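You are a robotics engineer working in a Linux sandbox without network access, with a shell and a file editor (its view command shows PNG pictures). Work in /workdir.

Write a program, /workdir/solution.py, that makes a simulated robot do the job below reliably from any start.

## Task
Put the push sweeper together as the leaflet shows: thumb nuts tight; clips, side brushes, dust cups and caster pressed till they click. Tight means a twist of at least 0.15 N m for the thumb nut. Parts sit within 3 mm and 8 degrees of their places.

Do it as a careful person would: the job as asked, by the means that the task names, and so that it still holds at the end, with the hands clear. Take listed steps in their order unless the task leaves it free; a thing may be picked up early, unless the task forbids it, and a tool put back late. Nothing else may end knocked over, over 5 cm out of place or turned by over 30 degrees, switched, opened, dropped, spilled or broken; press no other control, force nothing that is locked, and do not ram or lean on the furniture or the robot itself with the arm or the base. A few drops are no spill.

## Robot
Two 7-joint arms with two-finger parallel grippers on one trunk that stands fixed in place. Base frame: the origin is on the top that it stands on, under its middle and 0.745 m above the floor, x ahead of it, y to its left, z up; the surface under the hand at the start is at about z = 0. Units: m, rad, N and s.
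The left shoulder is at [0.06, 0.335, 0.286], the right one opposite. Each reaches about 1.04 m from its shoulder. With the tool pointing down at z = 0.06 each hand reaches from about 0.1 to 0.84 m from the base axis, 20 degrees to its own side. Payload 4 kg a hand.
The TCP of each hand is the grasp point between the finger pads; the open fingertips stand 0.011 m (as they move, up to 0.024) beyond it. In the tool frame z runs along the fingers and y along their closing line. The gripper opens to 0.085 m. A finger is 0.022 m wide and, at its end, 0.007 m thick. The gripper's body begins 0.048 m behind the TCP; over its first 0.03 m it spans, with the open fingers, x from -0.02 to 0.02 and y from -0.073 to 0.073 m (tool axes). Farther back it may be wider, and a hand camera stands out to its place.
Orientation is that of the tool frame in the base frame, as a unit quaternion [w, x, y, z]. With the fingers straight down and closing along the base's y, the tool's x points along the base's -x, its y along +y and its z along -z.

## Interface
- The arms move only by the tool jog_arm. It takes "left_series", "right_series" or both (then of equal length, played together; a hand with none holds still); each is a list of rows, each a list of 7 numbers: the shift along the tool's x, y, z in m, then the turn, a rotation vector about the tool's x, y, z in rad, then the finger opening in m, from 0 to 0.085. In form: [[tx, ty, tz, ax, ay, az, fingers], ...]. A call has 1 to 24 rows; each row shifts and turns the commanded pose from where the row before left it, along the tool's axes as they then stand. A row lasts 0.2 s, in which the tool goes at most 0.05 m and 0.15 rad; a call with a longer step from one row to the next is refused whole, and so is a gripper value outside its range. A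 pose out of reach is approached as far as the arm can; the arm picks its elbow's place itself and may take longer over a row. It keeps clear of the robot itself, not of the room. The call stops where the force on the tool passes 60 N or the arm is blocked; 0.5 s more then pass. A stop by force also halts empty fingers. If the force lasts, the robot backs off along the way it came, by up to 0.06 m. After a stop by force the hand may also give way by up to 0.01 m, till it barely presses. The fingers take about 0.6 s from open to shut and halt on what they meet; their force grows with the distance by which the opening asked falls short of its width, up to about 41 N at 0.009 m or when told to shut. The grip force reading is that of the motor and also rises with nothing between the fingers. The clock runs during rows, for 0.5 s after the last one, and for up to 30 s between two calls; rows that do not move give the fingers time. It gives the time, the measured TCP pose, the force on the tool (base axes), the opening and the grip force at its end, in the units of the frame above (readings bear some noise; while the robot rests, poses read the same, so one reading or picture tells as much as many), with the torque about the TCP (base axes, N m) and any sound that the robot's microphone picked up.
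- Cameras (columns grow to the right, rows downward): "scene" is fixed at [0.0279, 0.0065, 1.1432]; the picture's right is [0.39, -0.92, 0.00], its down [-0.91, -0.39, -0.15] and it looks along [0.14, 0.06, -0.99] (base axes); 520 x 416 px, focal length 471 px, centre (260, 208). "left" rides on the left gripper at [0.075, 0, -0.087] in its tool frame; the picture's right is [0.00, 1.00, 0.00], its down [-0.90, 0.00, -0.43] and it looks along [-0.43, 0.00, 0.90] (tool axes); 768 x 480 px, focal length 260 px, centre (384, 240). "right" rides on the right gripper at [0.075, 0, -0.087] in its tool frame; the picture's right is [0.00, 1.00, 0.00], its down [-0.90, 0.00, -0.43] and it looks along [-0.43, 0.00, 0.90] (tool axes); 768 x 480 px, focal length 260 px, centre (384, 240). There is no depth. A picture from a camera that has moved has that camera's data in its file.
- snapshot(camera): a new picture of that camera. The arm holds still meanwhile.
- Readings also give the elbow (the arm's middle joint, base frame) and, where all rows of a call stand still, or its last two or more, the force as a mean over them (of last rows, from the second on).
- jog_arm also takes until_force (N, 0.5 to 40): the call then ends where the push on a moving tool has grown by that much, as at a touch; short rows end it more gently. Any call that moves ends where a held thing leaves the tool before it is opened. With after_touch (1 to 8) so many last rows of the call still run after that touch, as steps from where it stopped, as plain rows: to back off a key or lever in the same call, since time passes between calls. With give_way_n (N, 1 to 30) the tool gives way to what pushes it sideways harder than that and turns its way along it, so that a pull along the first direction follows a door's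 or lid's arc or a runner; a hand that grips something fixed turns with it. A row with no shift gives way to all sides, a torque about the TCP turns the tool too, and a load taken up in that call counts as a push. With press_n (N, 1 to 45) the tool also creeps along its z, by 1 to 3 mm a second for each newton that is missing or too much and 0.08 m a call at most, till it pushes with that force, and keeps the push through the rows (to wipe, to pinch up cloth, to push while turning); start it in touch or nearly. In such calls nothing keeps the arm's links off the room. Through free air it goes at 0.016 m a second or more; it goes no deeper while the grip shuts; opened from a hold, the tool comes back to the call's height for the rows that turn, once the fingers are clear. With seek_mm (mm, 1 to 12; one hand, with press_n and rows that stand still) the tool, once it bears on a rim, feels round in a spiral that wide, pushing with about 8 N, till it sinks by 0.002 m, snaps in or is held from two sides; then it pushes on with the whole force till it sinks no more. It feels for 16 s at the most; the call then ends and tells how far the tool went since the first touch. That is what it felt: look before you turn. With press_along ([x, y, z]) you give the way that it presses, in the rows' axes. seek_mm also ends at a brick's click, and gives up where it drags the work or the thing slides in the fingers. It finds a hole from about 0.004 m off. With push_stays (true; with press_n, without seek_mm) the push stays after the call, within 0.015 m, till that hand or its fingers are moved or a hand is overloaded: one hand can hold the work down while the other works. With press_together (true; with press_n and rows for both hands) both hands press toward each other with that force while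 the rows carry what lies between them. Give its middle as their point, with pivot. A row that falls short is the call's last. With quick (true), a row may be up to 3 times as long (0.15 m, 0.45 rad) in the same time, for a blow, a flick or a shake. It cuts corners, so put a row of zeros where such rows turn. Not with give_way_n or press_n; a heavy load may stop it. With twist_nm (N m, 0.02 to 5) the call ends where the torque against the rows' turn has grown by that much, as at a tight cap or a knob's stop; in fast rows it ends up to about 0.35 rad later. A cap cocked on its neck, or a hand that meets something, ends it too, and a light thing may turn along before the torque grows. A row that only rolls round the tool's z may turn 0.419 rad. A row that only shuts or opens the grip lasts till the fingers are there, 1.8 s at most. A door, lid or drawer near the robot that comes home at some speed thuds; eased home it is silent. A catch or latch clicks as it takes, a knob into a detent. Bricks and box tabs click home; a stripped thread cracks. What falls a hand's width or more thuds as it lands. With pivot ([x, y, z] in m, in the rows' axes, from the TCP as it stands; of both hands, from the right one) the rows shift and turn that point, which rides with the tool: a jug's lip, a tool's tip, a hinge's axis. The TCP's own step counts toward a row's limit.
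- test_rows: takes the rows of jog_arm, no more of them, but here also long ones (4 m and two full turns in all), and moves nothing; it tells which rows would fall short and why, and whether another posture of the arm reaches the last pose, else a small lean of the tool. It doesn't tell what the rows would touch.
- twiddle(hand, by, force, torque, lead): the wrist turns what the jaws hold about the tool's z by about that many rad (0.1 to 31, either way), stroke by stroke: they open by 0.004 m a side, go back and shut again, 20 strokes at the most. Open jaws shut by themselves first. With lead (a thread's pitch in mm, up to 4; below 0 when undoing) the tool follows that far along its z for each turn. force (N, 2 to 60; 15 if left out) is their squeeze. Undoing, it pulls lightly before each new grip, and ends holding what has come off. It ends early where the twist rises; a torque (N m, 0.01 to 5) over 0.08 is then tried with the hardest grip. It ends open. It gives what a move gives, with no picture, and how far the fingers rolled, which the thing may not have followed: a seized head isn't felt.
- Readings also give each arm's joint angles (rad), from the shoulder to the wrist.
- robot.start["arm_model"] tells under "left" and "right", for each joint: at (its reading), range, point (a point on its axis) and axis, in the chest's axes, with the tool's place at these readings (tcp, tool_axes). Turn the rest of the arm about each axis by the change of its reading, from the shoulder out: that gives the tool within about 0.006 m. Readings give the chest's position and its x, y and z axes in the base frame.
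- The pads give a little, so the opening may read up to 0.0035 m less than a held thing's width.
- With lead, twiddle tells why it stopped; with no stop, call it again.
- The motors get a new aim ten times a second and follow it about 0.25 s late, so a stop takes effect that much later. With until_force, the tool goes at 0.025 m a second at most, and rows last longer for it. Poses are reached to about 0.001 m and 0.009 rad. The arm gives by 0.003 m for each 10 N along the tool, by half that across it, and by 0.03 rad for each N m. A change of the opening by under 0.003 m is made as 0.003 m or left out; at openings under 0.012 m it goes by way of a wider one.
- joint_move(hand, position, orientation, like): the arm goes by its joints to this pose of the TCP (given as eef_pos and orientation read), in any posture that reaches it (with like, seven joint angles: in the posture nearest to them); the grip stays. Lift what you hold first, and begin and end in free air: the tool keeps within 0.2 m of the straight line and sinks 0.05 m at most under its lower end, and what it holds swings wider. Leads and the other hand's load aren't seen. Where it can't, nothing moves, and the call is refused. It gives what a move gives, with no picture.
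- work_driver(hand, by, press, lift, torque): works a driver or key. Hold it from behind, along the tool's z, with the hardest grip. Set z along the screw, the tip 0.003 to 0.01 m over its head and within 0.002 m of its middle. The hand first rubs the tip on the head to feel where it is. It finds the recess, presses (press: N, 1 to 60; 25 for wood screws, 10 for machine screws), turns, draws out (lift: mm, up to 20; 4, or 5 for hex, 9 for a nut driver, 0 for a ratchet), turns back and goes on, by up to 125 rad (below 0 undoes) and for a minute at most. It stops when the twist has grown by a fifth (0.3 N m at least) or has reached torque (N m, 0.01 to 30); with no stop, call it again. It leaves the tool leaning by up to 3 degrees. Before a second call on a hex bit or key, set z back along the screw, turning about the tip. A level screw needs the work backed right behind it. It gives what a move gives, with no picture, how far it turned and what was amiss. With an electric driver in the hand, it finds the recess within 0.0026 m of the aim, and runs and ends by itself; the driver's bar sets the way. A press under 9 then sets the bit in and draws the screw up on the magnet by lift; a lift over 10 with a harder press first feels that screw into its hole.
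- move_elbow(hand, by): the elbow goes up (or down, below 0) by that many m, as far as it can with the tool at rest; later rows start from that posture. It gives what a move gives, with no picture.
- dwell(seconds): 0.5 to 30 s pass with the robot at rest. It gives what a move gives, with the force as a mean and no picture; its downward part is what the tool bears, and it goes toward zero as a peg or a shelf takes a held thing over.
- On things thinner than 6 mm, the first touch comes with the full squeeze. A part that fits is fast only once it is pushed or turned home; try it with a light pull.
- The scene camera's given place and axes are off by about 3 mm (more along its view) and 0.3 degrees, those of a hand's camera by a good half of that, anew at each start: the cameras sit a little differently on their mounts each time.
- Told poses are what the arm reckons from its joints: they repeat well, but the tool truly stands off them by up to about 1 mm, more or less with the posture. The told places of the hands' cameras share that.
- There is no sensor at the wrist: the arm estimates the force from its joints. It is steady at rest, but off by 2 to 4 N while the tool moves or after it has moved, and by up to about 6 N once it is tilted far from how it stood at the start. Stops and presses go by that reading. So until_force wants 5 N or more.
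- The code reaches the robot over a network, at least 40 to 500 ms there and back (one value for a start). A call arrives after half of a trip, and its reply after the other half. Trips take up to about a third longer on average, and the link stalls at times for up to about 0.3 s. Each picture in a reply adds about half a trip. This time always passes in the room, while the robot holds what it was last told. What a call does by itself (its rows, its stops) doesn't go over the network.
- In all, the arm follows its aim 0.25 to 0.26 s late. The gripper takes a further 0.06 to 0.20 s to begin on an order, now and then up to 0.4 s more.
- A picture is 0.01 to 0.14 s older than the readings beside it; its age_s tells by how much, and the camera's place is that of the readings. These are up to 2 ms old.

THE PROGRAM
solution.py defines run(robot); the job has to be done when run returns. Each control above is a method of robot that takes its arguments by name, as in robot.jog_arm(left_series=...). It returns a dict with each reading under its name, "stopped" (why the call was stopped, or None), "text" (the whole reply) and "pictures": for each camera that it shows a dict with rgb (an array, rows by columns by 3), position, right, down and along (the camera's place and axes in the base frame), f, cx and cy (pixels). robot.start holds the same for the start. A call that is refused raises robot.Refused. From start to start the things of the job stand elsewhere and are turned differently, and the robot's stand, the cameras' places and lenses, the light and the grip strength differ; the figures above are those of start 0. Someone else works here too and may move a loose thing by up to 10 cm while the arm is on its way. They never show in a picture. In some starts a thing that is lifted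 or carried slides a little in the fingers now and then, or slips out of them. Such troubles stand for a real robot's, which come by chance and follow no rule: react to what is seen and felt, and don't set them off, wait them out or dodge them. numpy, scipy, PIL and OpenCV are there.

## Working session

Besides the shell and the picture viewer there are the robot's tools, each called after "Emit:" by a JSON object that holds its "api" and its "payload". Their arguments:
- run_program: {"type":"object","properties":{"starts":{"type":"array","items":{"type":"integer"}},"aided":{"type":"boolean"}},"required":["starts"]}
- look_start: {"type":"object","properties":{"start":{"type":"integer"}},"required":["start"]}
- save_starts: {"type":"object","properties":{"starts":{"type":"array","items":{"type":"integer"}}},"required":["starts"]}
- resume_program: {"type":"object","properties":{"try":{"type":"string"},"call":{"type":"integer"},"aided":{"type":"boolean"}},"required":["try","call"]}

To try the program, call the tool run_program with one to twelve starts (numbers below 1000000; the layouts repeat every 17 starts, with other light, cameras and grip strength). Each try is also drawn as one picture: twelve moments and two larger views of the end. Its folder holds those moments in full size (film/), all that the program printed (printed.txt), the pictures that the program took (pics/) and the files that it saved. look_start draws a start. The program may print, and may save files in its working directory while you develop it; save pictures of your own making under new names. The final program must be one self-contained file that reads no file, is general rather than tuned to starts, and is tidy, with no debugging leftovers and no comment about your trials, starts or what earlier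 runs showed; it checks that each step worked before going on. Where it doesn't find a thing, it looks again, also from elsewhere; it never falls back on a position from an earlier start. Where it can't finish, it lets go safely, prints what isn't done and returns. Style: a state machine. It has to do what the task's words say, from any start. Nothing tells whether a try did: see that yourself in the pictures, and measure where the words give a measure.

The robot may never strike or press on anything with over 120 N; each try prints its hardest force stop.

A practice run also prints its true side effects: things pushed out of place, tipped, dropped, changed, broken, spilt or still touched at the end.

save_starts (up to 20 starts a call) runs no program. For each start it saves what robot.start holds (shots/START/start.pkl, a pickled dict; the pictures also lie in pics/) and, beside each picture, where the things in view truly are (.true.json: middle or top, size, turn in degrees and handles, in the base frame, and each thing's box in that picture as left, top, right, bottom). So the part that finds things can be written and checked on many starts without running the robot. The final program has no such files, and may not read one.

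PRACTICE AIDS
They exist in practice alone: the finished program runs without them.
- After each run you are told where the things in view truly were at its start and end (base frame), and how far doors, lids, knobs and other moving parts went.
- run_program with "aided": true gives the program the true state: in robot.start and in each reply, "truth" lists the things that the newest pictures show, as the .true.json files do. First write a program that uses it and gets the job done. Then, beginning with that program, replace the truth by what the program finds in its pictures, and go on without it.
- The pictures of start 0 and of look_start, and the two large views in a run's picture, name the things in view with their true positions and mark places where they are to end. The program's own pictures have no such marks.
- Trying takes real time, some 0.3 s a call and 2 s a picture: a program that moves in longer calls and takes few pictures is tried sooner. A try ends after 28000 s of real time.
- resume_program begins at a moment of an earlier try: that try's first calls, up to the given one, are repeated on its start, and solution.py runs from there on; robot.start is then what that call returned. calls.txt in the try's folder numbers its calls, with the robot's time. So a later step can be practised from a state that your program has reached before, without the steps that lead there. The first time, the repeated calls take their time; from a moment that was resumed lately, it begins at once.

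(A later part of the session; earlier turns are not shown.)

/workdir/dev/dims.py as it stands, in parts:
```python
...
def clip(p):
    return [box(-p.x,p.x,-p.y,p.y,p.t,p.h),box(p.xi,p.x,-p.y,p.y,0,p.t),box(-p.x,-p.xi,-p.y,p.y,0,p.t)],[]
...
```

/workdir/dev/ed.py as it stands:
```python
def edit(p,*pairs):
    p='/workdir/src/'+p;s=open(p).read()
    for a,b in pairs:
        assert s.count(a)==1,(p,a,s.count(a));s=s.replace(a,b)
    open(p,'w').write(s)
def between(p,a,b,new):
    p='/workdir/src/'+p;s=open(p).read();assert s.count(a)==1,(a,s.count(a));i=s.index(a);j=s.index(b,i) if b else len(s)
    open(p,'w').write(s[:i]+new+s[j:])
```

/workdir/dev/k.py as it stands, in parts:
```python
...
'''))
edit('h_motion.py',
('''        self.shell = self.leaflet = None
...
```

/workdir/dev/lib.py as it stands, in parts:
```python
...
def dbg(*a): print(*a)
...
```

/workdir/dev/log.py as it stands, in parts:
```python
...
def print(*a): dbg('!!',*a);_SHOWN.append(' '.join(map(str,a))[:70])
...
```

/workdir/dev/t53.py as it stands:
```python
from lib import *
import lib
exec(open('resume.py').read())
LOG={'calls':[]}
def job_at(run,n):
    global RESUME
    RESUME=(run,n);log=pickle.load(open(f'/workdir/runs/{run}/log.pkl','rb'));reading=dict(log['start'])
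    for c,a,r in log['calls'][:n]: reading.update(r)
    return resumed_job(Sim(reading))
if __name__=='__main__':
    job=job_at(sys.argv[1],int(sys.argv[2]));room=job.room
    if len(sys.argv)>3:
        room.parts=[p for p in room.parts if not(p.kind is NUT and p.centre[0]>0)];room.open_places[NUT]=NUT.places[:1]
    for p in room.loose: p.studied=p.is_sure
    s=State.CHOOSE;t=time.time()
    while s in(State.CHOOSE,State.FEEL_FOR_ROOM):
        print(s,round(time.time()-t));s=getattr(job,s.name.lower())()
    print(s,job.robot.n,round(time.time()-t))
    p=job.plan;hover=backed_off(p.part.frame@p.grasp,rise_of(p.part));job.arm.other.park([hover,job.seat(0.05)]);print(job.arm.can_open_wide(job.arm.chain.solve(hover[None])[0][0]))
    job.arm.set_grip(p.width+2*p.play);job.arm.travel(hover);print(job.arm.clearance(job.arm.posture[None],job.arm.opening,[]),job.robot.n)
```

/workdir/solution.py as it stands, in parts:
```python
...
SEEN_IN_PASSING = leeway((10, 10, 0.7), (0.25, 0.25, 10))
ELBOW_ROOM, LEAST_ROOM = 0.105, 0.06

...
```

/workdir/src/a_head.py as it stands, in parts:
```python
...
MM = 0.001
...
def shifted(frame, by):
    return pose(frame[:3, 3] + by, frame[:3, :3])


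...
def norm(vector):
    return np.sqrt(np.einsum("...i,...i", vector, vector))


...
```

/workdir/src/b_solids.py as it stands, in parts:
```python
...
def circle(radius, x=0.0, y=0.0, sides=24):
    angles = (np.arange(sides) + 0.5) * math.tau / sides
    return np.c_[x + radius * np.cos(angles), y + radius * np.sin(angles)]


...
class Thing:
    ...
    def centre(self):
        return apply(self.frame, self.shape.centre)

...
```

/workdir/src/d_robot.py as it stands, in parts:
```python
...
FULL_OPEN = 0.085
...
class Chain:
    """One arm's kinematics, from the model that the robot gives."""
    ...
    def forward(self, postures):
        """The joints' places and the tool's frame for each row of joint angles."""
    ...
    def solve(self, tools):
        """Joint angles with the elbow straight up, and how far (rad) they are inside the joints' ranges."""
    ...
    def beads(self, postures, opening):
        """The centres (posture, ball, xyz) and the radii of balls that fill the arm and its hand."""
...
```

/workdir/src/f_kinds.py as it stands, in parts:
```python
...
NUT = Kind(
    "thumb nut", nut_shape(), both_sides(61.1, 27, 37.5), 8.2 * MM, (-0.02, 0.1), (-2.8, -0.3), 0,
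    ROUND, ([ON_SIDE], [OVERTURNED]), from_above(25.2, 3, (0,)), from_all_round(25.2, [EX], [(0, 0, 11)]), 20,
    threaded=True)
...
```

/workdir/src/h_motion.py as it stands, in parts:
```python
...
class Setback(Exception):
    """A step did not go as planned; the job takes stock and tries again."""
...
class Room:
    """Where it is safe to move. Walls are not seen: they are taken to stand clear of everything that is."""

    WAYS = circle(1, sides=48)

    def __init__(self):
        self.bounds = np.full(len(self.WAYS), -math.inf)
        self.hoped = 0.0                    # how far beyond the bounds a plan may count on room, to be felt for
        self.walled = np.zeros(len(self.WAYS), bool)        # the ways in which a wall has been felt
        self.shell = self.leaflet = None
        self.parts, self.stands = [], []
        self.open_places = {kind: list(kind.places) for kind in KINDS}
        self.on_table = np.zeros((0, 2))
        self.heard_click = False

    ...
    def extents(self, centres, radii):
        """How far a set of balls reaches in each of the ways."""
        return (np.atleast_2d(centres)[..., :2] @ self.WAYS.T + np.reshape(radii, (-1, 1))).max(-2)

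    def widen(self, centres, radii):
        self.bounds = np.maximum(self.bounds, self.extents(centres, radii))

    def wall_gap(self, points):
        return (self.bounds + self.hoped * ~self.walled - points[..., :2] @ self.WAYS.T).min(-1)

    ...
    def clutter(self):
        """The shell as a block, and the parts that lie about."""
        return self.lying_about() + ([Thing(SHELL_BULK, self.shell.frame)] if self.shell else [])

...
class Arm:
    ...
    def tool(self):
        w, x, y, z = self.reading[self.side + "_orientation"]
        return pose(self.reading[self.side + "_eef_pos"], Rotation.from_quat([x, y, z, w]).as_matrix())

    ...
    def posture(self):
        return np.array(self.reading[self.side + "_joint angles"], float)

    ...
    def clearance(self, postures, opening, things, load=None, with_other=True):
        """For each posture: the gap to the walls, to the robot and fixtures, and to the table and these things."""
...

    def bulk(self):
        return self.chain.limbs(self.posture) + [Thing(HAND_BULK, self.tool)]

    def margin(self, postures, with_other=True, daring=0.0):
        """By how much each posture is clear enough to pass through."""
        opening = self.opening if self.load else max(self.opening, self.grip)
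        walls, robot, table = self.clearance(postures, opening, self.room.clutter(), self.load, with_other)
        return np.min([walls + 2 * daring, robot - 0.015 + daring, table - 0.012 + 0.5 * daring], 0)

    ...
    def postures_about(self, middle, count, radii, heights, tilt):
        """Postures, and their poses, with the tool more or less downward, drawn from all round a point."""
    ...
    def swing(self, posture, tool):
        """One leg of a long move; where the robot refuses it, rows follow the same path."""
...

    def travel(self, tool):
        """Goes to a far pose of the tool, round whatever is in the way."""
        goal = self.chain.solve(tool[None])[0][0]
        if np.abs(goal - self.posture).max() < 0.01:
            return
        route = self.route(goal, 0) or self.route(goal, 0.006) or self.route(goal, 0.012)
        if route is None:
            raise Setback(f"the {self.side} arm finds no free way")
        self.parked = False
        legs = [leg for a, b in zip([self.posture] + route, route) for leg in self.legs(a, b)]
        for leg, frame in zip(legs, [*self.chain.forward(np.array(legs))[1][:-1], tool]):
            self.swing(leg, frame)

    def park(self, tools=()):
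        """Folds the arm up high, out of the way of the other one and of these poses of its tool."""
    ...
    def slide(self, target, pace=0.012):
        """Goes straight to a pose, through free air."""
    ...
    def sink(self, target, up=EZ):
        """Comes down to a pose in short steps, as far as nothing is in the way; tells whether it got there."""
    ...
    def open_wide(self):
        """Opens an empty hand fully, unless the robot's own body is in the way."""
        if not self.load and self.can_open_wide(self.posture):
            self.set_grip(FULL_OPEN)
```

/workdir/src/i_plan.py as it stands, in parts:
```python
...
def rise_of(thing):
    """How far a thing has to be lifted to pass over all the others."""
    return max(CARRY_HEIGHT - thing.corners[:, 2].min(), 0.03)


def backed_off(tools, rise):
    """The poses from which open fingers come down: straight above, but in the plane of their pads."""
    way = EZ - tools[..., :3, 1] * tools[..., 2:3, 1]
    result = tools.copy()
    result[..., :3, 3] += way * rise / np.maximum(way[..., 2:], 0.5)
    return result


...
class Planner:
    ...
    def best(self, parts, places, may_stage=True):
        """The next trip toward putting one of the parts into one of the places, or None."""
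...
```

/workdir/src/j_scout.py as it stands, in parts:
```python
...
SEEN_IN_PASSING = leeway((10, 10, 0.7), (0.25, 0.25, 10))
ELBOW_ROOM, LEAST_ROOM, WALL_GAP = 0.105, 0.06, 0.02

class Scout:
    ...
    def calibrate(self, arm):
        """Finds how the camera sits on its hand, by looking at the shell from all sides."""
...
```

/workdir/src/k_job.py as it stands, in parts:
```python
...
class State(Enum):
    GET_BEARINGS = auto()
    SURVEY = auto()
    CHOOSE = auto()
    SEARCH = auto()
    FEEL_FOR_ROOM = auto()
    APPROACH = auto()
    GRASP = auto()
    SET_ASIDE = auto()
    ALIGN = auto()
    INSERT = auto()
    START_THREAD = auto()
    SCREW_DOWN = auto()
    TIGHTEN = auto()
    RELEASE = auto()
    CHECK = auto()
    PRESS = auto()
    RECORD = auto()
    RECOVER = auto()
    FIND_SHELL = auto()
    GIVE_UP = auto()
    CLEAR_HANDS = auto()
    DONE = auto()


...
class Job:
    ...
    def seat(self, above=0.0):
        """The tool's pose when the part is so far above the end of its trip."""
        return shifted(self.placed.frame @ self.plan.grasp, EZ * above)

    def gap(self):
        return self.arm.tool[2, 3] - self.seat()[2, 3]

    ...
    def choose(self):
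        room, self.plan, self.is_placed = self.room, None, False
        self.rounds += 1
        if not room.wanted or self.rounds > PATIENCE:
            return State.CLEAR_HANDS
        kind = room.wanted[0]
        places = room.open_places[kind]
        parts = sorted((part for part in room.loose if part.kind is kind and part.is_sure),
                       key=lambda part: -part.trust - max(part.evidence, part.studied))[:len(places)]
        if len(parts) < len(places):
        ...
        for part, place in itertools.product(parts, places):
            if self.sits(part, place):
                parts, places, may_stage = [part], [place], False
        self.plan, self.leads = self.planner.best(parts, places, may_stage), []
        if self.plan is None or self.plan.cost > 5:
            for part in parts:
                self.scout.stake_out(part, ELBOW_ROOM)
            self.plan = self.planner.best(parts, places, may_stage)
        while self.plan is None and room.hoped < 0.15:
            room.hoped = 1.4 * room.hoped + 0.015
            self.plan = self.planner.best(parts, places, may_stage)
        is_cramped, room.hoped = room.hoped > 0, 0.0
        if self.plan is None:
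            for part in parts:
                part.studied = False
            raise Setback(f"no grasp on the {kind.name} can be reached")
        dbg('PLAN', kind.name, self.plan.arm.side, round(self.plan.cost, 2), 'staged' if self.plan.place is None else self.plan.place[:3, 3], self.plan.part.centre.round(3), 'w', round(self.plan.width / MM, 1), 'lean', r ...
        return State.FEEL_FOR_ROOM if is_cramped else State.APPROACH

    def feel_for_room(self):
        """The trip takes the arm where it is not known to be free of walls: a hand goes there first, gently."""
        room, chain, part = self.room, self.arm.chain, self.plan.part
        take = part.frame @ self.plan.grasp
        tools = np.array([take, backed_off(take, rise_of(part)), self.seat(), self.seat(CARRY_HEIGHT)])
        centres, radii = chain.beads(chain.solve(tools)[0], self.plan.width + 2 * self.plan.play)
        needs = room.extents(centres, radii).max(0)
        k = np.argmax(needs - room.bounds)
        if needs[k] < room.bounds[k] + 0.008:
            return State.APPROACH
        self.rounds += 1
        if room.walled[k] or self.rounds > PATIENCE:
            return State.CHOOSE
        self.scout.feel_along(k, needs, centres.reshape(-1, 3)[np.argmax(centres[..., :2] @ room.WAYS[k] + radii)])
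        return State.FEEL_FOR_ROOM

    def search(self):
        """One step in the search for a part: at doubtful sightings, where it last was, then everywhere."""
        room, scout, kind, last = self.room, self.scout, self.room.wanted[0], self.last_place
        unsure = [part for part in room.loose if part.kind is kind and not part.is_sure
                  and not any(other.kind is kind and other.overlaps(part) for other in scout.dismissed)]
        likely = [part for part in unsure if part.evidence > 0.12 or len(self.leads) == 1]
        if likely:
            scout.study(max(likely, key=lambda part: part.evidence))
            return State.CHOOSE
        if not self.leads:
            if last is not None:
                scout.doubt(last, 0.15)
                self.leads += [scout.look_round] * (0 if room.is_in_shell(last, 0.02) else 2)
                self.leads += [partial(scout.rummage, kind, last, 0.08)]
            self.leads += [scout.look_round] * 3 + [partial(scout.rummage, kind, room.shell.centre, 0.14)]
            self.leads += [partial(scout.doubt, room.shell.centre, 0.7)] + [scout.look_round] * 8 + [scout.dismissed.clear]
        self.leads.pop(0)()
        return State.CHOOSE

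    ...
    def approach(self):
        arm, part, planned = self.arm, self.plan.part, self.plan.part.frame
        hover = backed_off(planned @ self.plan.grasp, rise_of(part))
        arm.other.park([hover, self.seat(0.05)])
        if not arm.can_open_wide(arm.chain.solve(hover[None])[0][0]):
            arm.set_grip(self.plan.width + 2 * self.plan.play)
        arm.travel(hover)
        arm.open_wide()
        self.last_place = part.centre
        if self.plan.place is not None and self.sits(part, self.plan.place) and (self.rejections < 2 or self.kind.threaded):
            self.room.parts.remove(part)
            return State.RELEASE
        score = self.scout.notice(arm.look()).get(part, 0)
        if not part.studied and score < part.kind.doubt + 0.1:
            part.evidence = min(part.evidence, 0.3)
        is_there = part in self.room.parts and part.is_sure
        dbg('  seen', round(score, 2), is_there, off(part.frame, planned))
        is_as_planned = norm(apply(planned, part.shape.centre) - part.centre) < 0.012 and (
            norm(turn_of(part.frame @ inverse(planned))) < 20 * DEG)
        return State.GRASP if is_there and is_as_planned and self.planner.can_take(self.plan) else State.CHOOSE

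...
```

```bash
cd /workdir/dev && cat > t54.py <<'EOF'
from t53 import *
job=job_at('021_start57',501);room=job.room
room.parts=[p for p in room.parts if not(p.kind is NUT and p.centre[0]>0)];room.open_places[NUT]=NUT.places[:1]
job.choose()
def fa(k,needs,farthest):
    print(k,room.WAYS[k],farthest,(needs-room.bounds).round(2))
    way, limbs = np.r_[room.WAYS[k], 0], slice(Chain.LIMB_BEADS)
    for arm in job.arms:
        postures, starts = arm.postures_about(farthest + way * (room.bounds[k] - needs[k]), 6000, (0, 0.2), (0.1, 0.3), 1.1)
        depths = needs[k] + WALL_GAP - room.extents(*arm.chain.beads(postures, FULL_OPEN))[:, k]
        m=arm.margin(postures, with_other=False) > 0;o=starts[:, :3, 2] @ way > 0.3;usable=m&o
        print(arm.side,len(postures),m.sum(),o.sum(),usable.sum())
        for depth, start in sorted(zip(depths[usable], starts[usable]), key=lambda choice: choice[0])[:12]:
            path, slack = arm.chain.solve(np.array([shifted(start, way * by) for by in np.linspace(0, depth, 6)]))
            centres, radii = arm.chain.beads(path[-1:], FULL_OPEN)
            gaps = arm.clearance(path, FULL_OPEN, room.clutter(), with_other=False)[1:]
            print(round(depth,3),start[:3,3],start[:3,2],round(slack.min(),2),np.min(gaps,1),(room.extents(centres[0, limbs], radii[limbs]) - room.bounds).max().round(3))
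job.scout.feel_along=fa;job.feel_for_room()
EOF
python t54.py
```

```text
PLAN thumb nut left 4.65 staged [-0.137 -0.019  0.008] w 25.2 lean 30 30
24 [-0.998 -0.065] [-0.301 -0.02   0.372] [-0.56 -0.53 -0.5  -0.45 -0.4  -0.33 -0.23 -0.12 -0.06 -0.06 -0.07 -0.08 -0.08 -0.08 -0.08 -0.07 -0.05 -0.04 -0.01  0.06  0.09  0.1   0.11  0.11  0.11  0.11  0.1   0.09  0.08  0.02 -0.05 -0.12 -0.2
 -0.28 -0.38 -0.48 -0.58 -0.64 -0.65 -0.64 -0.64 -0.64 -0.64 -0.63 -0.6  -0.57 -0.57 -0.57]
left 4599 17 1041 13
0.133 [-0.195 -0.017  0.173] [-0.704  0.436 -0.56 ] 0.67 [-0.029  0.109] 0.041
0.134 [-0.195 -0.01   0.212] [-0.709  0.444 -0.548] 0.61 [-0.031  0.12 ] 0.037
0.167 [-0.16  -0.054  0.148] [-0.68   0.375 -0.63 ] 0.72 [-0.03   0.083] 0.059
0.213 [-0.133 -0.134  0.153] [-0.757 -0.056 -0.652] 0.56 [-0.043  0.103] 0.065
0.213 [-0.116 -0.144  0.11 ] [-0.671 -0.309 -0.674] 0.32 [-0.059  0.063] 0.044
0.216 [-0.124 -0.123  0.245] [-0.834 -0.184 -0.52 ] 0.57 [-0.035  0.148] 0.03
0.223 [-0.113  0.167  0.208] [-0.413  0.358 -0.838] 0.28 [-0.019  0.177] 0.102
0.23 [-0.117  0.134  0.16 ] [-0.334  0.117 -0.935] 0.16 [0.02 0.13] 0.13
0.231 [-0.104 -0.142  0.2  ] [-0.798 -0.255 -0.546] 0.51 [-0.048  0.107] 0.034
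0.232 [-0.1   -0.112  0.212] [-0.81   0.221 -0.544] 0.57 [0.001 0.119] 0.063
0.267 [-0.064 -0.122  0.138] [-0.602  0.174 -0.78 ] 0.84 [-0.04   0.085] 0.095
0.293 [-0.039 -0.113  0.225] [-0.769  0.224 -0.599] 0.5 [-0.003  0.152] 0.071
right 4488 29 1007 7
0.217 [-0.124 -0.123  0.245] [-0.834 -0.184 -0.52 ] 0.13 [0.008 0.148] 0.03
0.228 [-0.118  0.097  0.208] [-0.663 -0.278 -0.695] 0.63 [-0.042  0.159] 0.09
0.231 [-0.104 -0.142  0.2  ] [-0.798 -0.255 -0.546] 0.1 [-0.017  0.107] 0.034
0.237 [-0.061 -0.155  0.206] [-0.351 -0.039 -0.935] 0.12 [0.045 0.134] 0.102
0.259 [-0.101  0.162  0.149] [-0.744  0.044 -0.667] 0.78 [-0.053  0.1  ] 0.091
0.273 [-0.085  0.142  0.203] [-0.716  0.051 -0.696] 0.74 [-0.053  0.159] 0.084
0.283 [-0.073  0.122  0.208] [-0.76  -0.165 -0.628] 0.64 [-0.037  0.152] 0.084
```

```bash
cd /workdir/dev && python - <<'EOF'
from ed import *
between('j_scout.py','    def feel_along(','    def calibrate(','''    def feeling_paths(self, arm, k, needs, farthest):
        """Straight paths outward in one of the room's ways, fingers first, and the room that each leaves lacking."""
        room, chain, way = self.room, arm.chain, np.r_[self.room.WAYS[k], 0]
        postures, starts = arm.postures_about(farthest + way * (room.bounds[k] - needs[k]), 3000, (0, 0.25), (0.08, 0.3), 1.1)
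        starts[:, :3, 3] += way * (room.bounds[k] - 0.005 - room.extents(*chain.beads(postures, FULL_OPEN))[:, [k]])
        postures, slack = chain.solve(starts)
        usable = (starts[:, :3, 2] @ way > 0.2) & (slack > 0.2) & (arm.margin(postures, with_other=False) > 0)
        for start in starts[usable][:100]:
            path = np.array([shifted(start, way * by) for by in np.linspace(0, needs[k] - room.bounds[k] + 0.03, 9)])
            postures, slack = chain.solve(path)
            centres, radii = chain.beads(postures, FULL_OPEN)
            limbs, hand = (room.extents(centres[:, some], radii[some]) for some in np.split(np.arange(len(radii)), [chain.LIMB_BEADS]))
            gaps = np.min(arm.clearance(postures, FULL_OPEN, room.clutter(), with_other=False)[1:], 0)
            is_free = (slack > 0.2) & (gaps > 0.02) & (limbs < np.maximum(room.bounds, hand) + 0.005).all(1)
            last = np.cumprod(is_free).sum() - 1
            if last > 1:
                yield np.maximum(needs - np.maximum(room.bounds, hand[last] - WALL_GAP), 0).sum(), arm, start, path[last]

    def feel_along(self, k, needs, farthest):
        """Feels outward with a hand, in one of the room's ways and near a point, for the room that is needed."""
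        room, way = self.room, np.r_[self.room.WAYS[k], 0]
        choices = [choice for arm in self.arms for choice in self.feeling_paths(arm, k, needs, farthest)]
        if not choices:
            room.walled[k] = True
            return
        _, arm, start, end = min(choices, key=lambda choice: choice[0])
        arm.other.park([start, end])
        arm.travel(start)
        arm.open_wide()
        if not arm.sink(end, -way):
            room.walled |= room.WAYS @ room.WAYS[k] > 0.9
        centres, radii = arm.chain.beads(arm.posture[None], arm.opening)
        room.widen(centres[0], radii - WALL_GAP)
        dbg('  felt', arm.side, way, 'from', start[:3, 3], 'to', end[:3, 3], 'got', arm.tool[:3, 3], 'z', start[:3, 2], room.walled[k], len(choices), (needs - room.bounds).max())
        arm.slide(start)

''')
EOF
python t53.py 021_start57 501 x; python t53.py 021_start38 190
```

```text
State.CHOOSE 0
PLAN thumb nut left 4.65 staged [-0.137 -0.019  0.008] w 25.2 lean 30 30
State.FEEL_FOR_ROOM 8
  felt left [-0.998 -0.065  0.   ] from [-0.191  0.     0.183] to [-0.226 -0.002  0.183] got [-0.227 -0.002  0.183] z [-0.637  0.573 -0.515] False 1 0.10056764241791047
State.FEEL_FOR_ROOM 10
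State.FEEL_FOR_ROOM 11
State.CHOOSE 11
State.CHOOSE 0
PLAN large gear right 4.34 staged [ 0.042 -0.465  0.019] w 14.0 lean 45 45
State.FEEL_FOR_ROOM 4
  felt left [ 0.065 -0.998  0.   ] from [ 0.337 -0.55   0.088] to [ 0.341 -0.611  0.088] got [ 0.34  -0.611  0.088] z [ 0.195 -0.851 -0.488] False 128 -0.0040700501443096115
State.FEEL_FOR_ROOM 5
State.APPROACH 20 5
True
(array([0.037]), array([0.04]), array([0.084])) 27Traceback (most recent call last):
  File "/workdir/dev/t53.py", line 17, in <module>
    print(s,round(time.time()-t));s=getattr(job,s.name.lower())()
                                    ~~~~~~~~~~~~~~~~~~~~~~~~~~~^^
  File "/workdir/src/k_job.py", line 169, in choose
    raise Setback(f"no grasp on the {kind.name} can be reached")
lib.Setback: no grasp on the thumb nut can be reached
```

```bash
cd /workdir/dev && cat > t54.py <<'EOF'
from t53 import *
job=job_at('021_start57',501);room=job.room
room.parts=[p for p in room.parts if not(p.kind is NUT and p.centre[0]>0)];room.open_places[NUT]=NUT.places[:1]
job.choose()
def fa(k,needs,farthest):
    print(room.bounds[12:37].round(2));way=np.r_[room.WAYS[k], 0]
    for arm in job.arms:
        chain=arm.chain
        postures, starts = arm.postures_about(farthest + way * (room.bounds[k] - needs[k]), 3000, (0, 0.25), (0.08, 0.3), 1.1)
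        starts[:, :3, 3] += way * (room.bounds[k] - 0.005 - room.extents(*chain.beads(postures, FULL_OPEN))[:, [k]])
        postures, slack = chain.solve(starts)
        a=(starts[:, :3, 2] @ way > 0.2);b=slack>0.2;w,r,t=arm.clearance(postures,FULL_OPEN,room.clutter(),None,False)
        print(arm.side,len(a),a.sum(),(a&b).sum(),(a&b&(w>0)).sum(),(a&b&(r>0.015)).sum(),(a&b&(r>0.015)&(w>-0.02)).sum(),(a&b&(r>0.015)&(w>0)).sum())
        c=np.flatnonzero(a&b&(r>0.015));
        for i in c[np.argsort(-w[c])][:8]: print(w[i].round(3),r[i].round(3),starts[i,:3,3],starts[i,:3,2],postures[i].round(1))
job.scout.feel_along=fa;job.feel_for_room()
EOF
python t54.py
```

```text
PLAN thumb nut left 4.65 staged [-0.137 -0.019  0.008] w 25.2 lean 30 30
[0.43 0.41 0.39 0.37 0.34 0.31 0.27 0.23 0.22 0.23 0.24 0.24 0.24 0.24 0.24 0.24 0.23 0.27 0.31 0.35 0.4  0.44 0.51 0.58 0.65]
left 2211 642 545 95 52 13 3
0.002 0.022 [-0.191  0.     0.183] [-0.637  0.573 -0.515] [ 1.7  0.8  0.   1.6 -0.8  1.5 -0.6]
0.002 0.02 [-0.189  0.012  0.225] [-0.52   0.642 -0.563] [ 1.7  0.7  0.   1.5 -0.7  1.6 -0.6]
0.002 0.015 [-0.188  0.023  0.136] [-0.492  0.628 -0.603] [ 1.8  0.8  0.   1.6 -0.7  1.4  2.6]
-0.002 0.024 [-0.192 -0.013  0.171] [-0.607  0.461 -0.647] [ 1.7  0.7  0.   1.7 -0.7  1.3 -0.6]
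-0.002 0.019 [-0.191 -0.013  0.22 ] [-0.65   0.563 -0.51 ] [ 1.7  0.8  0.   1.6 -0.8  1.6 -0.6]
-0.002 0.024 [-0.196 -0.027  0.177] [-0.759  0.433 -0.486] [ 1.6  0.8  0.   1.7 -0.9  1.4 -0.6]
-0.004 0.03 [-0.191 -0.016  0.178] [-0.602  0.519 -0.606] [ 1.7  0.8  0.   1.6 -0.7  1.4 -0.6]
-0.004 0.022 [-0.19  -0.013  0.163] [-0.535  0.478 -0.696] [ 1.7  0.7  0.   1.6 -0.7  1.3  2.5]
right 2186 649 544 67 51 4 1
0.003 0.019 [-0.181  0.011  0.21 ] [-0.312  0.422 -0.851] [ 2.2  0.1 -0.   2.3 -0.1  0.2  0.1]
-0.013 0.021 [-0.19  -0.029  0.257] [-0.38   0.312 -0.871] [ 2.1 -0.   0.   2.2 -0.3  0.5 -2.6]
-0.013 0.017 [-0.195 -0.01   0.161] [-0.582 -0.491 -0.648] [ 1.7  0.7 -0.   1.7 -0.7  1.3 -0.6]
-0.02 0.02 [-0.193  0.001  0.206] [-0.598 -0.623 -0.505] [ 1.7  0.8 -0.   1.5 -0.7  1.6  2.5]
-0.02 0.017 [-0.204  0.015  0.157] [-0.778 -0.434 -0.454] [ 1.6  0.8 -0.   1.7 -0.9  1.4  2.6]
-0.021 0.03 [-0.172 -0.059  0.29 ] [-0.242  0.36  -0.901] [ 2.3 -0.1  0.   2.2  0.1  0.7 -0.3]
-0.024 0.025 [-0.19  -0.099  0.213] [-0.506 -0.015 -0.862] [ 1.9  0.1 -0.   2.3 -0.8  0.7  1.8]
-0.025 0.024 [-0.2   -0.087  0.239] [-0.576  0.039 -0.816] [ 1.9  0.  -0.   2.3 -0.9  0.8  1.8]
```

```bash
cd /workdir/dev && python - <<'EOF'
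from ed import *
between('j_scout.py','    def feeling_paths(','    def calibrate(','')
edit('j_scout.py',("ELBOW_ROOM, LEAST_ROOM, WALL_GAP = 0.105, 0.06, 0.02","ELBOW_ROOM, LEAST_ROOM = 0.105, 0.06"))
between('k_job.py','    def feel_for_room(','    def search(','')
edit('k_job.py',
("    FEEL_FOR_ROOM = auto()\n",""),
("room, self.plan, self.is_placed = self.room, None, False","room, self.plan, self.is_placed, self.room.hoped = self.room, None, False, 0.0"),
("""        while self.plan is None and room.hoped < 0.15:
            room.hoped = 1.4 * room.hoped + 0.015
            self.plan = self.planner.best(parts, places, may_stage)
        is_cramped, room.hoped = room.hoped > 0, 0.0
""","""        for beyond in (0.015, 0.035, 0.065, 0.1, 0.15):
            if self.plan is None:
                room.hoped = beyond * ~room.walled
                self.plan = self.planner.best(parts, places, may_stage)
"""),
("        return State.FEEL_FOR_ROOM if is_cramped else State.APPROACH\n","""        take = self.plan.part.frame @ self.plan.grasp
        room.hope_only_for(self.arm.extents(self.arm.chain.solve(np.array([take, self.hover(), self.seat()]))[0]))
        return State.APPROACH
"""),
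("""        arm, part, planned = self.arm, self.plan.part, self.plan.part.frame
        hover = backed_off(planned @ self.plan.grasp, rise_of(part))
""","""        arm, part, planned, hover = self.arm, self.plan.part, self.plan.part.frame, self.hover()
"""),
("""    def gap(self):""","""    def hover(self):
        \"\"\"The tool's pose before it comes down to take the part.\"\"\"
        return backed_off(self.plan.part.frame @ self.plan.grasp, rise_of(self.plan.part))

    def gap(self):"""))
edit('h_motion.py',
("""    WAYS = circle(1, sides=48)
""","""    WAYS = circle(1, sides=48)
    WALL_GAP = 0.016            # by which the bounds lie inside the walls, at the least
"""),
("how far beyond the bounds a plan may count on room, to be felt for","the room beyond the bounds on which a trip counts; the arm feels its way there"),
("(self.bounds + self.hoped * ~self.walled - points","(self.bounds + self.hoped - points"),
("""    def wall_gap(""","""    def hope_only_for(self, extents):
        self.hoped = np.clip(extents.max(0) + 0.02 - self.bounds, 0, self.hoped)

    def wall_gap("""),
("""    def bulk(self):""","""    def extents(self, postures):
        return self.room.extents(*self.chain.beads(postures, self.opening))

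    def bulk(self):"""),
("""    def travel(self, tool):""","""    def feel_way(self, posture):
        \"\"\"Where a leg leads into space that may hold a wall, goes there in steps so short that it is only touched.\"\"\"
        room, ends = self.room, self.chain.beads(np.array([self.posture, posture]), self.opening)[0]
        path = np.linspace(self.posture, posture, 2 + int(norm(ends[1] - ends[0]).max() / (2.5 * MM)))
        tools, bounds = self.chain.forward(path)[1], self.extents(path) - room.WALL_GAP
        bounds = np.maximum.accumulate(np.maximum(bounds, room.bounds))
        is_new = np.r_[False, (np.diff(bounds, axis=0) > 0).any(1), False]
        for k in np.flatnonzero(is_new[:-1] | is_new[1:]):
            before = self.force
            self.swing(path[k], tools[k])
            lag = norm(self.tool[:3, 3] - tools[k, :3, 3])
            dbg('  felt', k, round(lag / MM, 1), round(norm(self.force - before), 1), (bounds[k] - room.bounds).max().round(4))
            if is_new[k] and (lag > 1.2 * MM and norm(self.force - before) > 6 or lag > 3 * MM):
                room.walled |= bounds[k] > bounds[k - 1]
                room.hoped = room.hoped * ~room.walled
                self.swing(path[max(k - 8, 0)], tools[max(k - 8, 0)])
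                raise Setback(f"the {self.side} arm has touched a wall")
            room.bounds = bounds[k]

    def travel(self, tool):"""),
("""            self.swing(leg, frame)

    def park""","""            self.feel_way(leg)
            self.swing(leg, frame)

    def park"""))
edit('../dev/t53.py',("while s in(State.CHOOSE,State.FEEL_FOR_ROOM)","while s is State.CHOOSE"))
EOF
python t53.py 021_start57 501 x | cut -c1-100 | (head -12; echo ...; tail -5); python t53.py 021_start38 190
```

```text
State.CHOOSE 0
PLAN thumb nut left 5.1 staged [-0.137 -0.019  0.008] w 25.2 lean 30 30
State.APPROACH 0 7
True
...
State.CHOOSE 0
PLAN large gear right 4.36 staged [ 0.042 -0.465  0.019] w 14.0 lean 45 45
State.APPROACH 0 4
True
  felt 73 0.0 0.0 0.0
  felt 74 0.0 0.0 0.0002
  felt 75 0.0 0.0 0.0005
  felt 76 0.0 0.0 0.0005
  felt 77 0.0 0.0 0.0005
  felt 78 0.0 0.0 0.0005
  felt 79 0.0 0.0 0.0004
  felt 80 0.0 0.0 0.0004
  felt 81 0.0 0.0 0.0004
  felt 82 0.0 0.0 0.0004
  felt 83 0.0 0.0 0.0004
  felt 84 0.0 0.0 0.0004
  felt 85 0.0 0.0 0.0004
  felt 86 0.0 0.0 0.0003
  felt 87 0.0 0.0 0.0003
  felt 88 0.0 0.0 0.0003
  felt 89 0.0 0.0 0.0003
  felt 90 0.0 0.0 0.0003
  felt 91 0.0 0.0 0.0003
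  felt 92 0.0 0.0 0.0003
  felt 93 0.0 0.0 0.0002
  felt 94 0.0 0.0 0.0003
  felt 95 0.0 0.0 0.0003
  felt 96 0.0 0.0 0.0003
  felt 97 0.0 0.0 0.0003
  felt 98 0.0 0.0 0.0003
  felt 99 0.0 0.0 0.0003
  felt 100 0.0 0.0 0.0002
  felt 101 0.0 0.0 0.0002
  felt 102 0.0 0.0 0.0002
  felt 103 0.0 0.0 0.0002
  felt 104 0.0 0.0 0.0002
  felt 105 0.0 0.0 0.0002
  felt 106 0.0 0.0 0.0002
  felt 107 0.0 0.0 0.0002
  felt 108 0.0 0.0 0.0001
  felt 109 0.0 0.0 0.0001
  felt 110 0.0 0.0 0.0001
  felt 111 0.0 0.0 0.0001
  felt 112 0.0 0.0 0.0001
  felt 113 0.0 0.0 0.0001
  felt 114 0.0 0.0 0.0001
  felt 115 0.0 0.0 0.0001
  felt 116 0.0 0.0 0.0
  felt 117 0.0 0.0 0.0
  felt 118 0.0 0.0 0.0
  felt 119 0.0 0.0 0.0
(array([0.045]), array([0.04]), array([0.084])) 51Traceback (most recent call last):
  File "/workdir/dev/t53.py", line 20, in <module>
    job.arm.set_grip(p.width+2*p.play);job.arm.travel(hover);print(job.arm.clearance(job.arm.posture[None],job.arm.opening,[]),job.robot.n)
                                       ~~~~~~~~~~~~~~^^^^^^^
  File "/workdir/src/h_motion.py", line 310, in travel
    raise Setback(f"the {self.side} arm finds no free way")
lib.Setback: the left arm finds no free way
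```

```bash
cd /workdir; wc -l src/*
```

```text
    91 src/a_head.py
   163 src/b_solids.py
    94 src/c_shapes.py
   124 src/d_robot.py
   323 src/e_views.py
   213 src/f_kinds.py
   293 src/g_finder.py
   399 src/h_motion.py
   209 src/i_plan.py
   253 src/j_scout.py
   543 src/k_job.py
  2705 total
```

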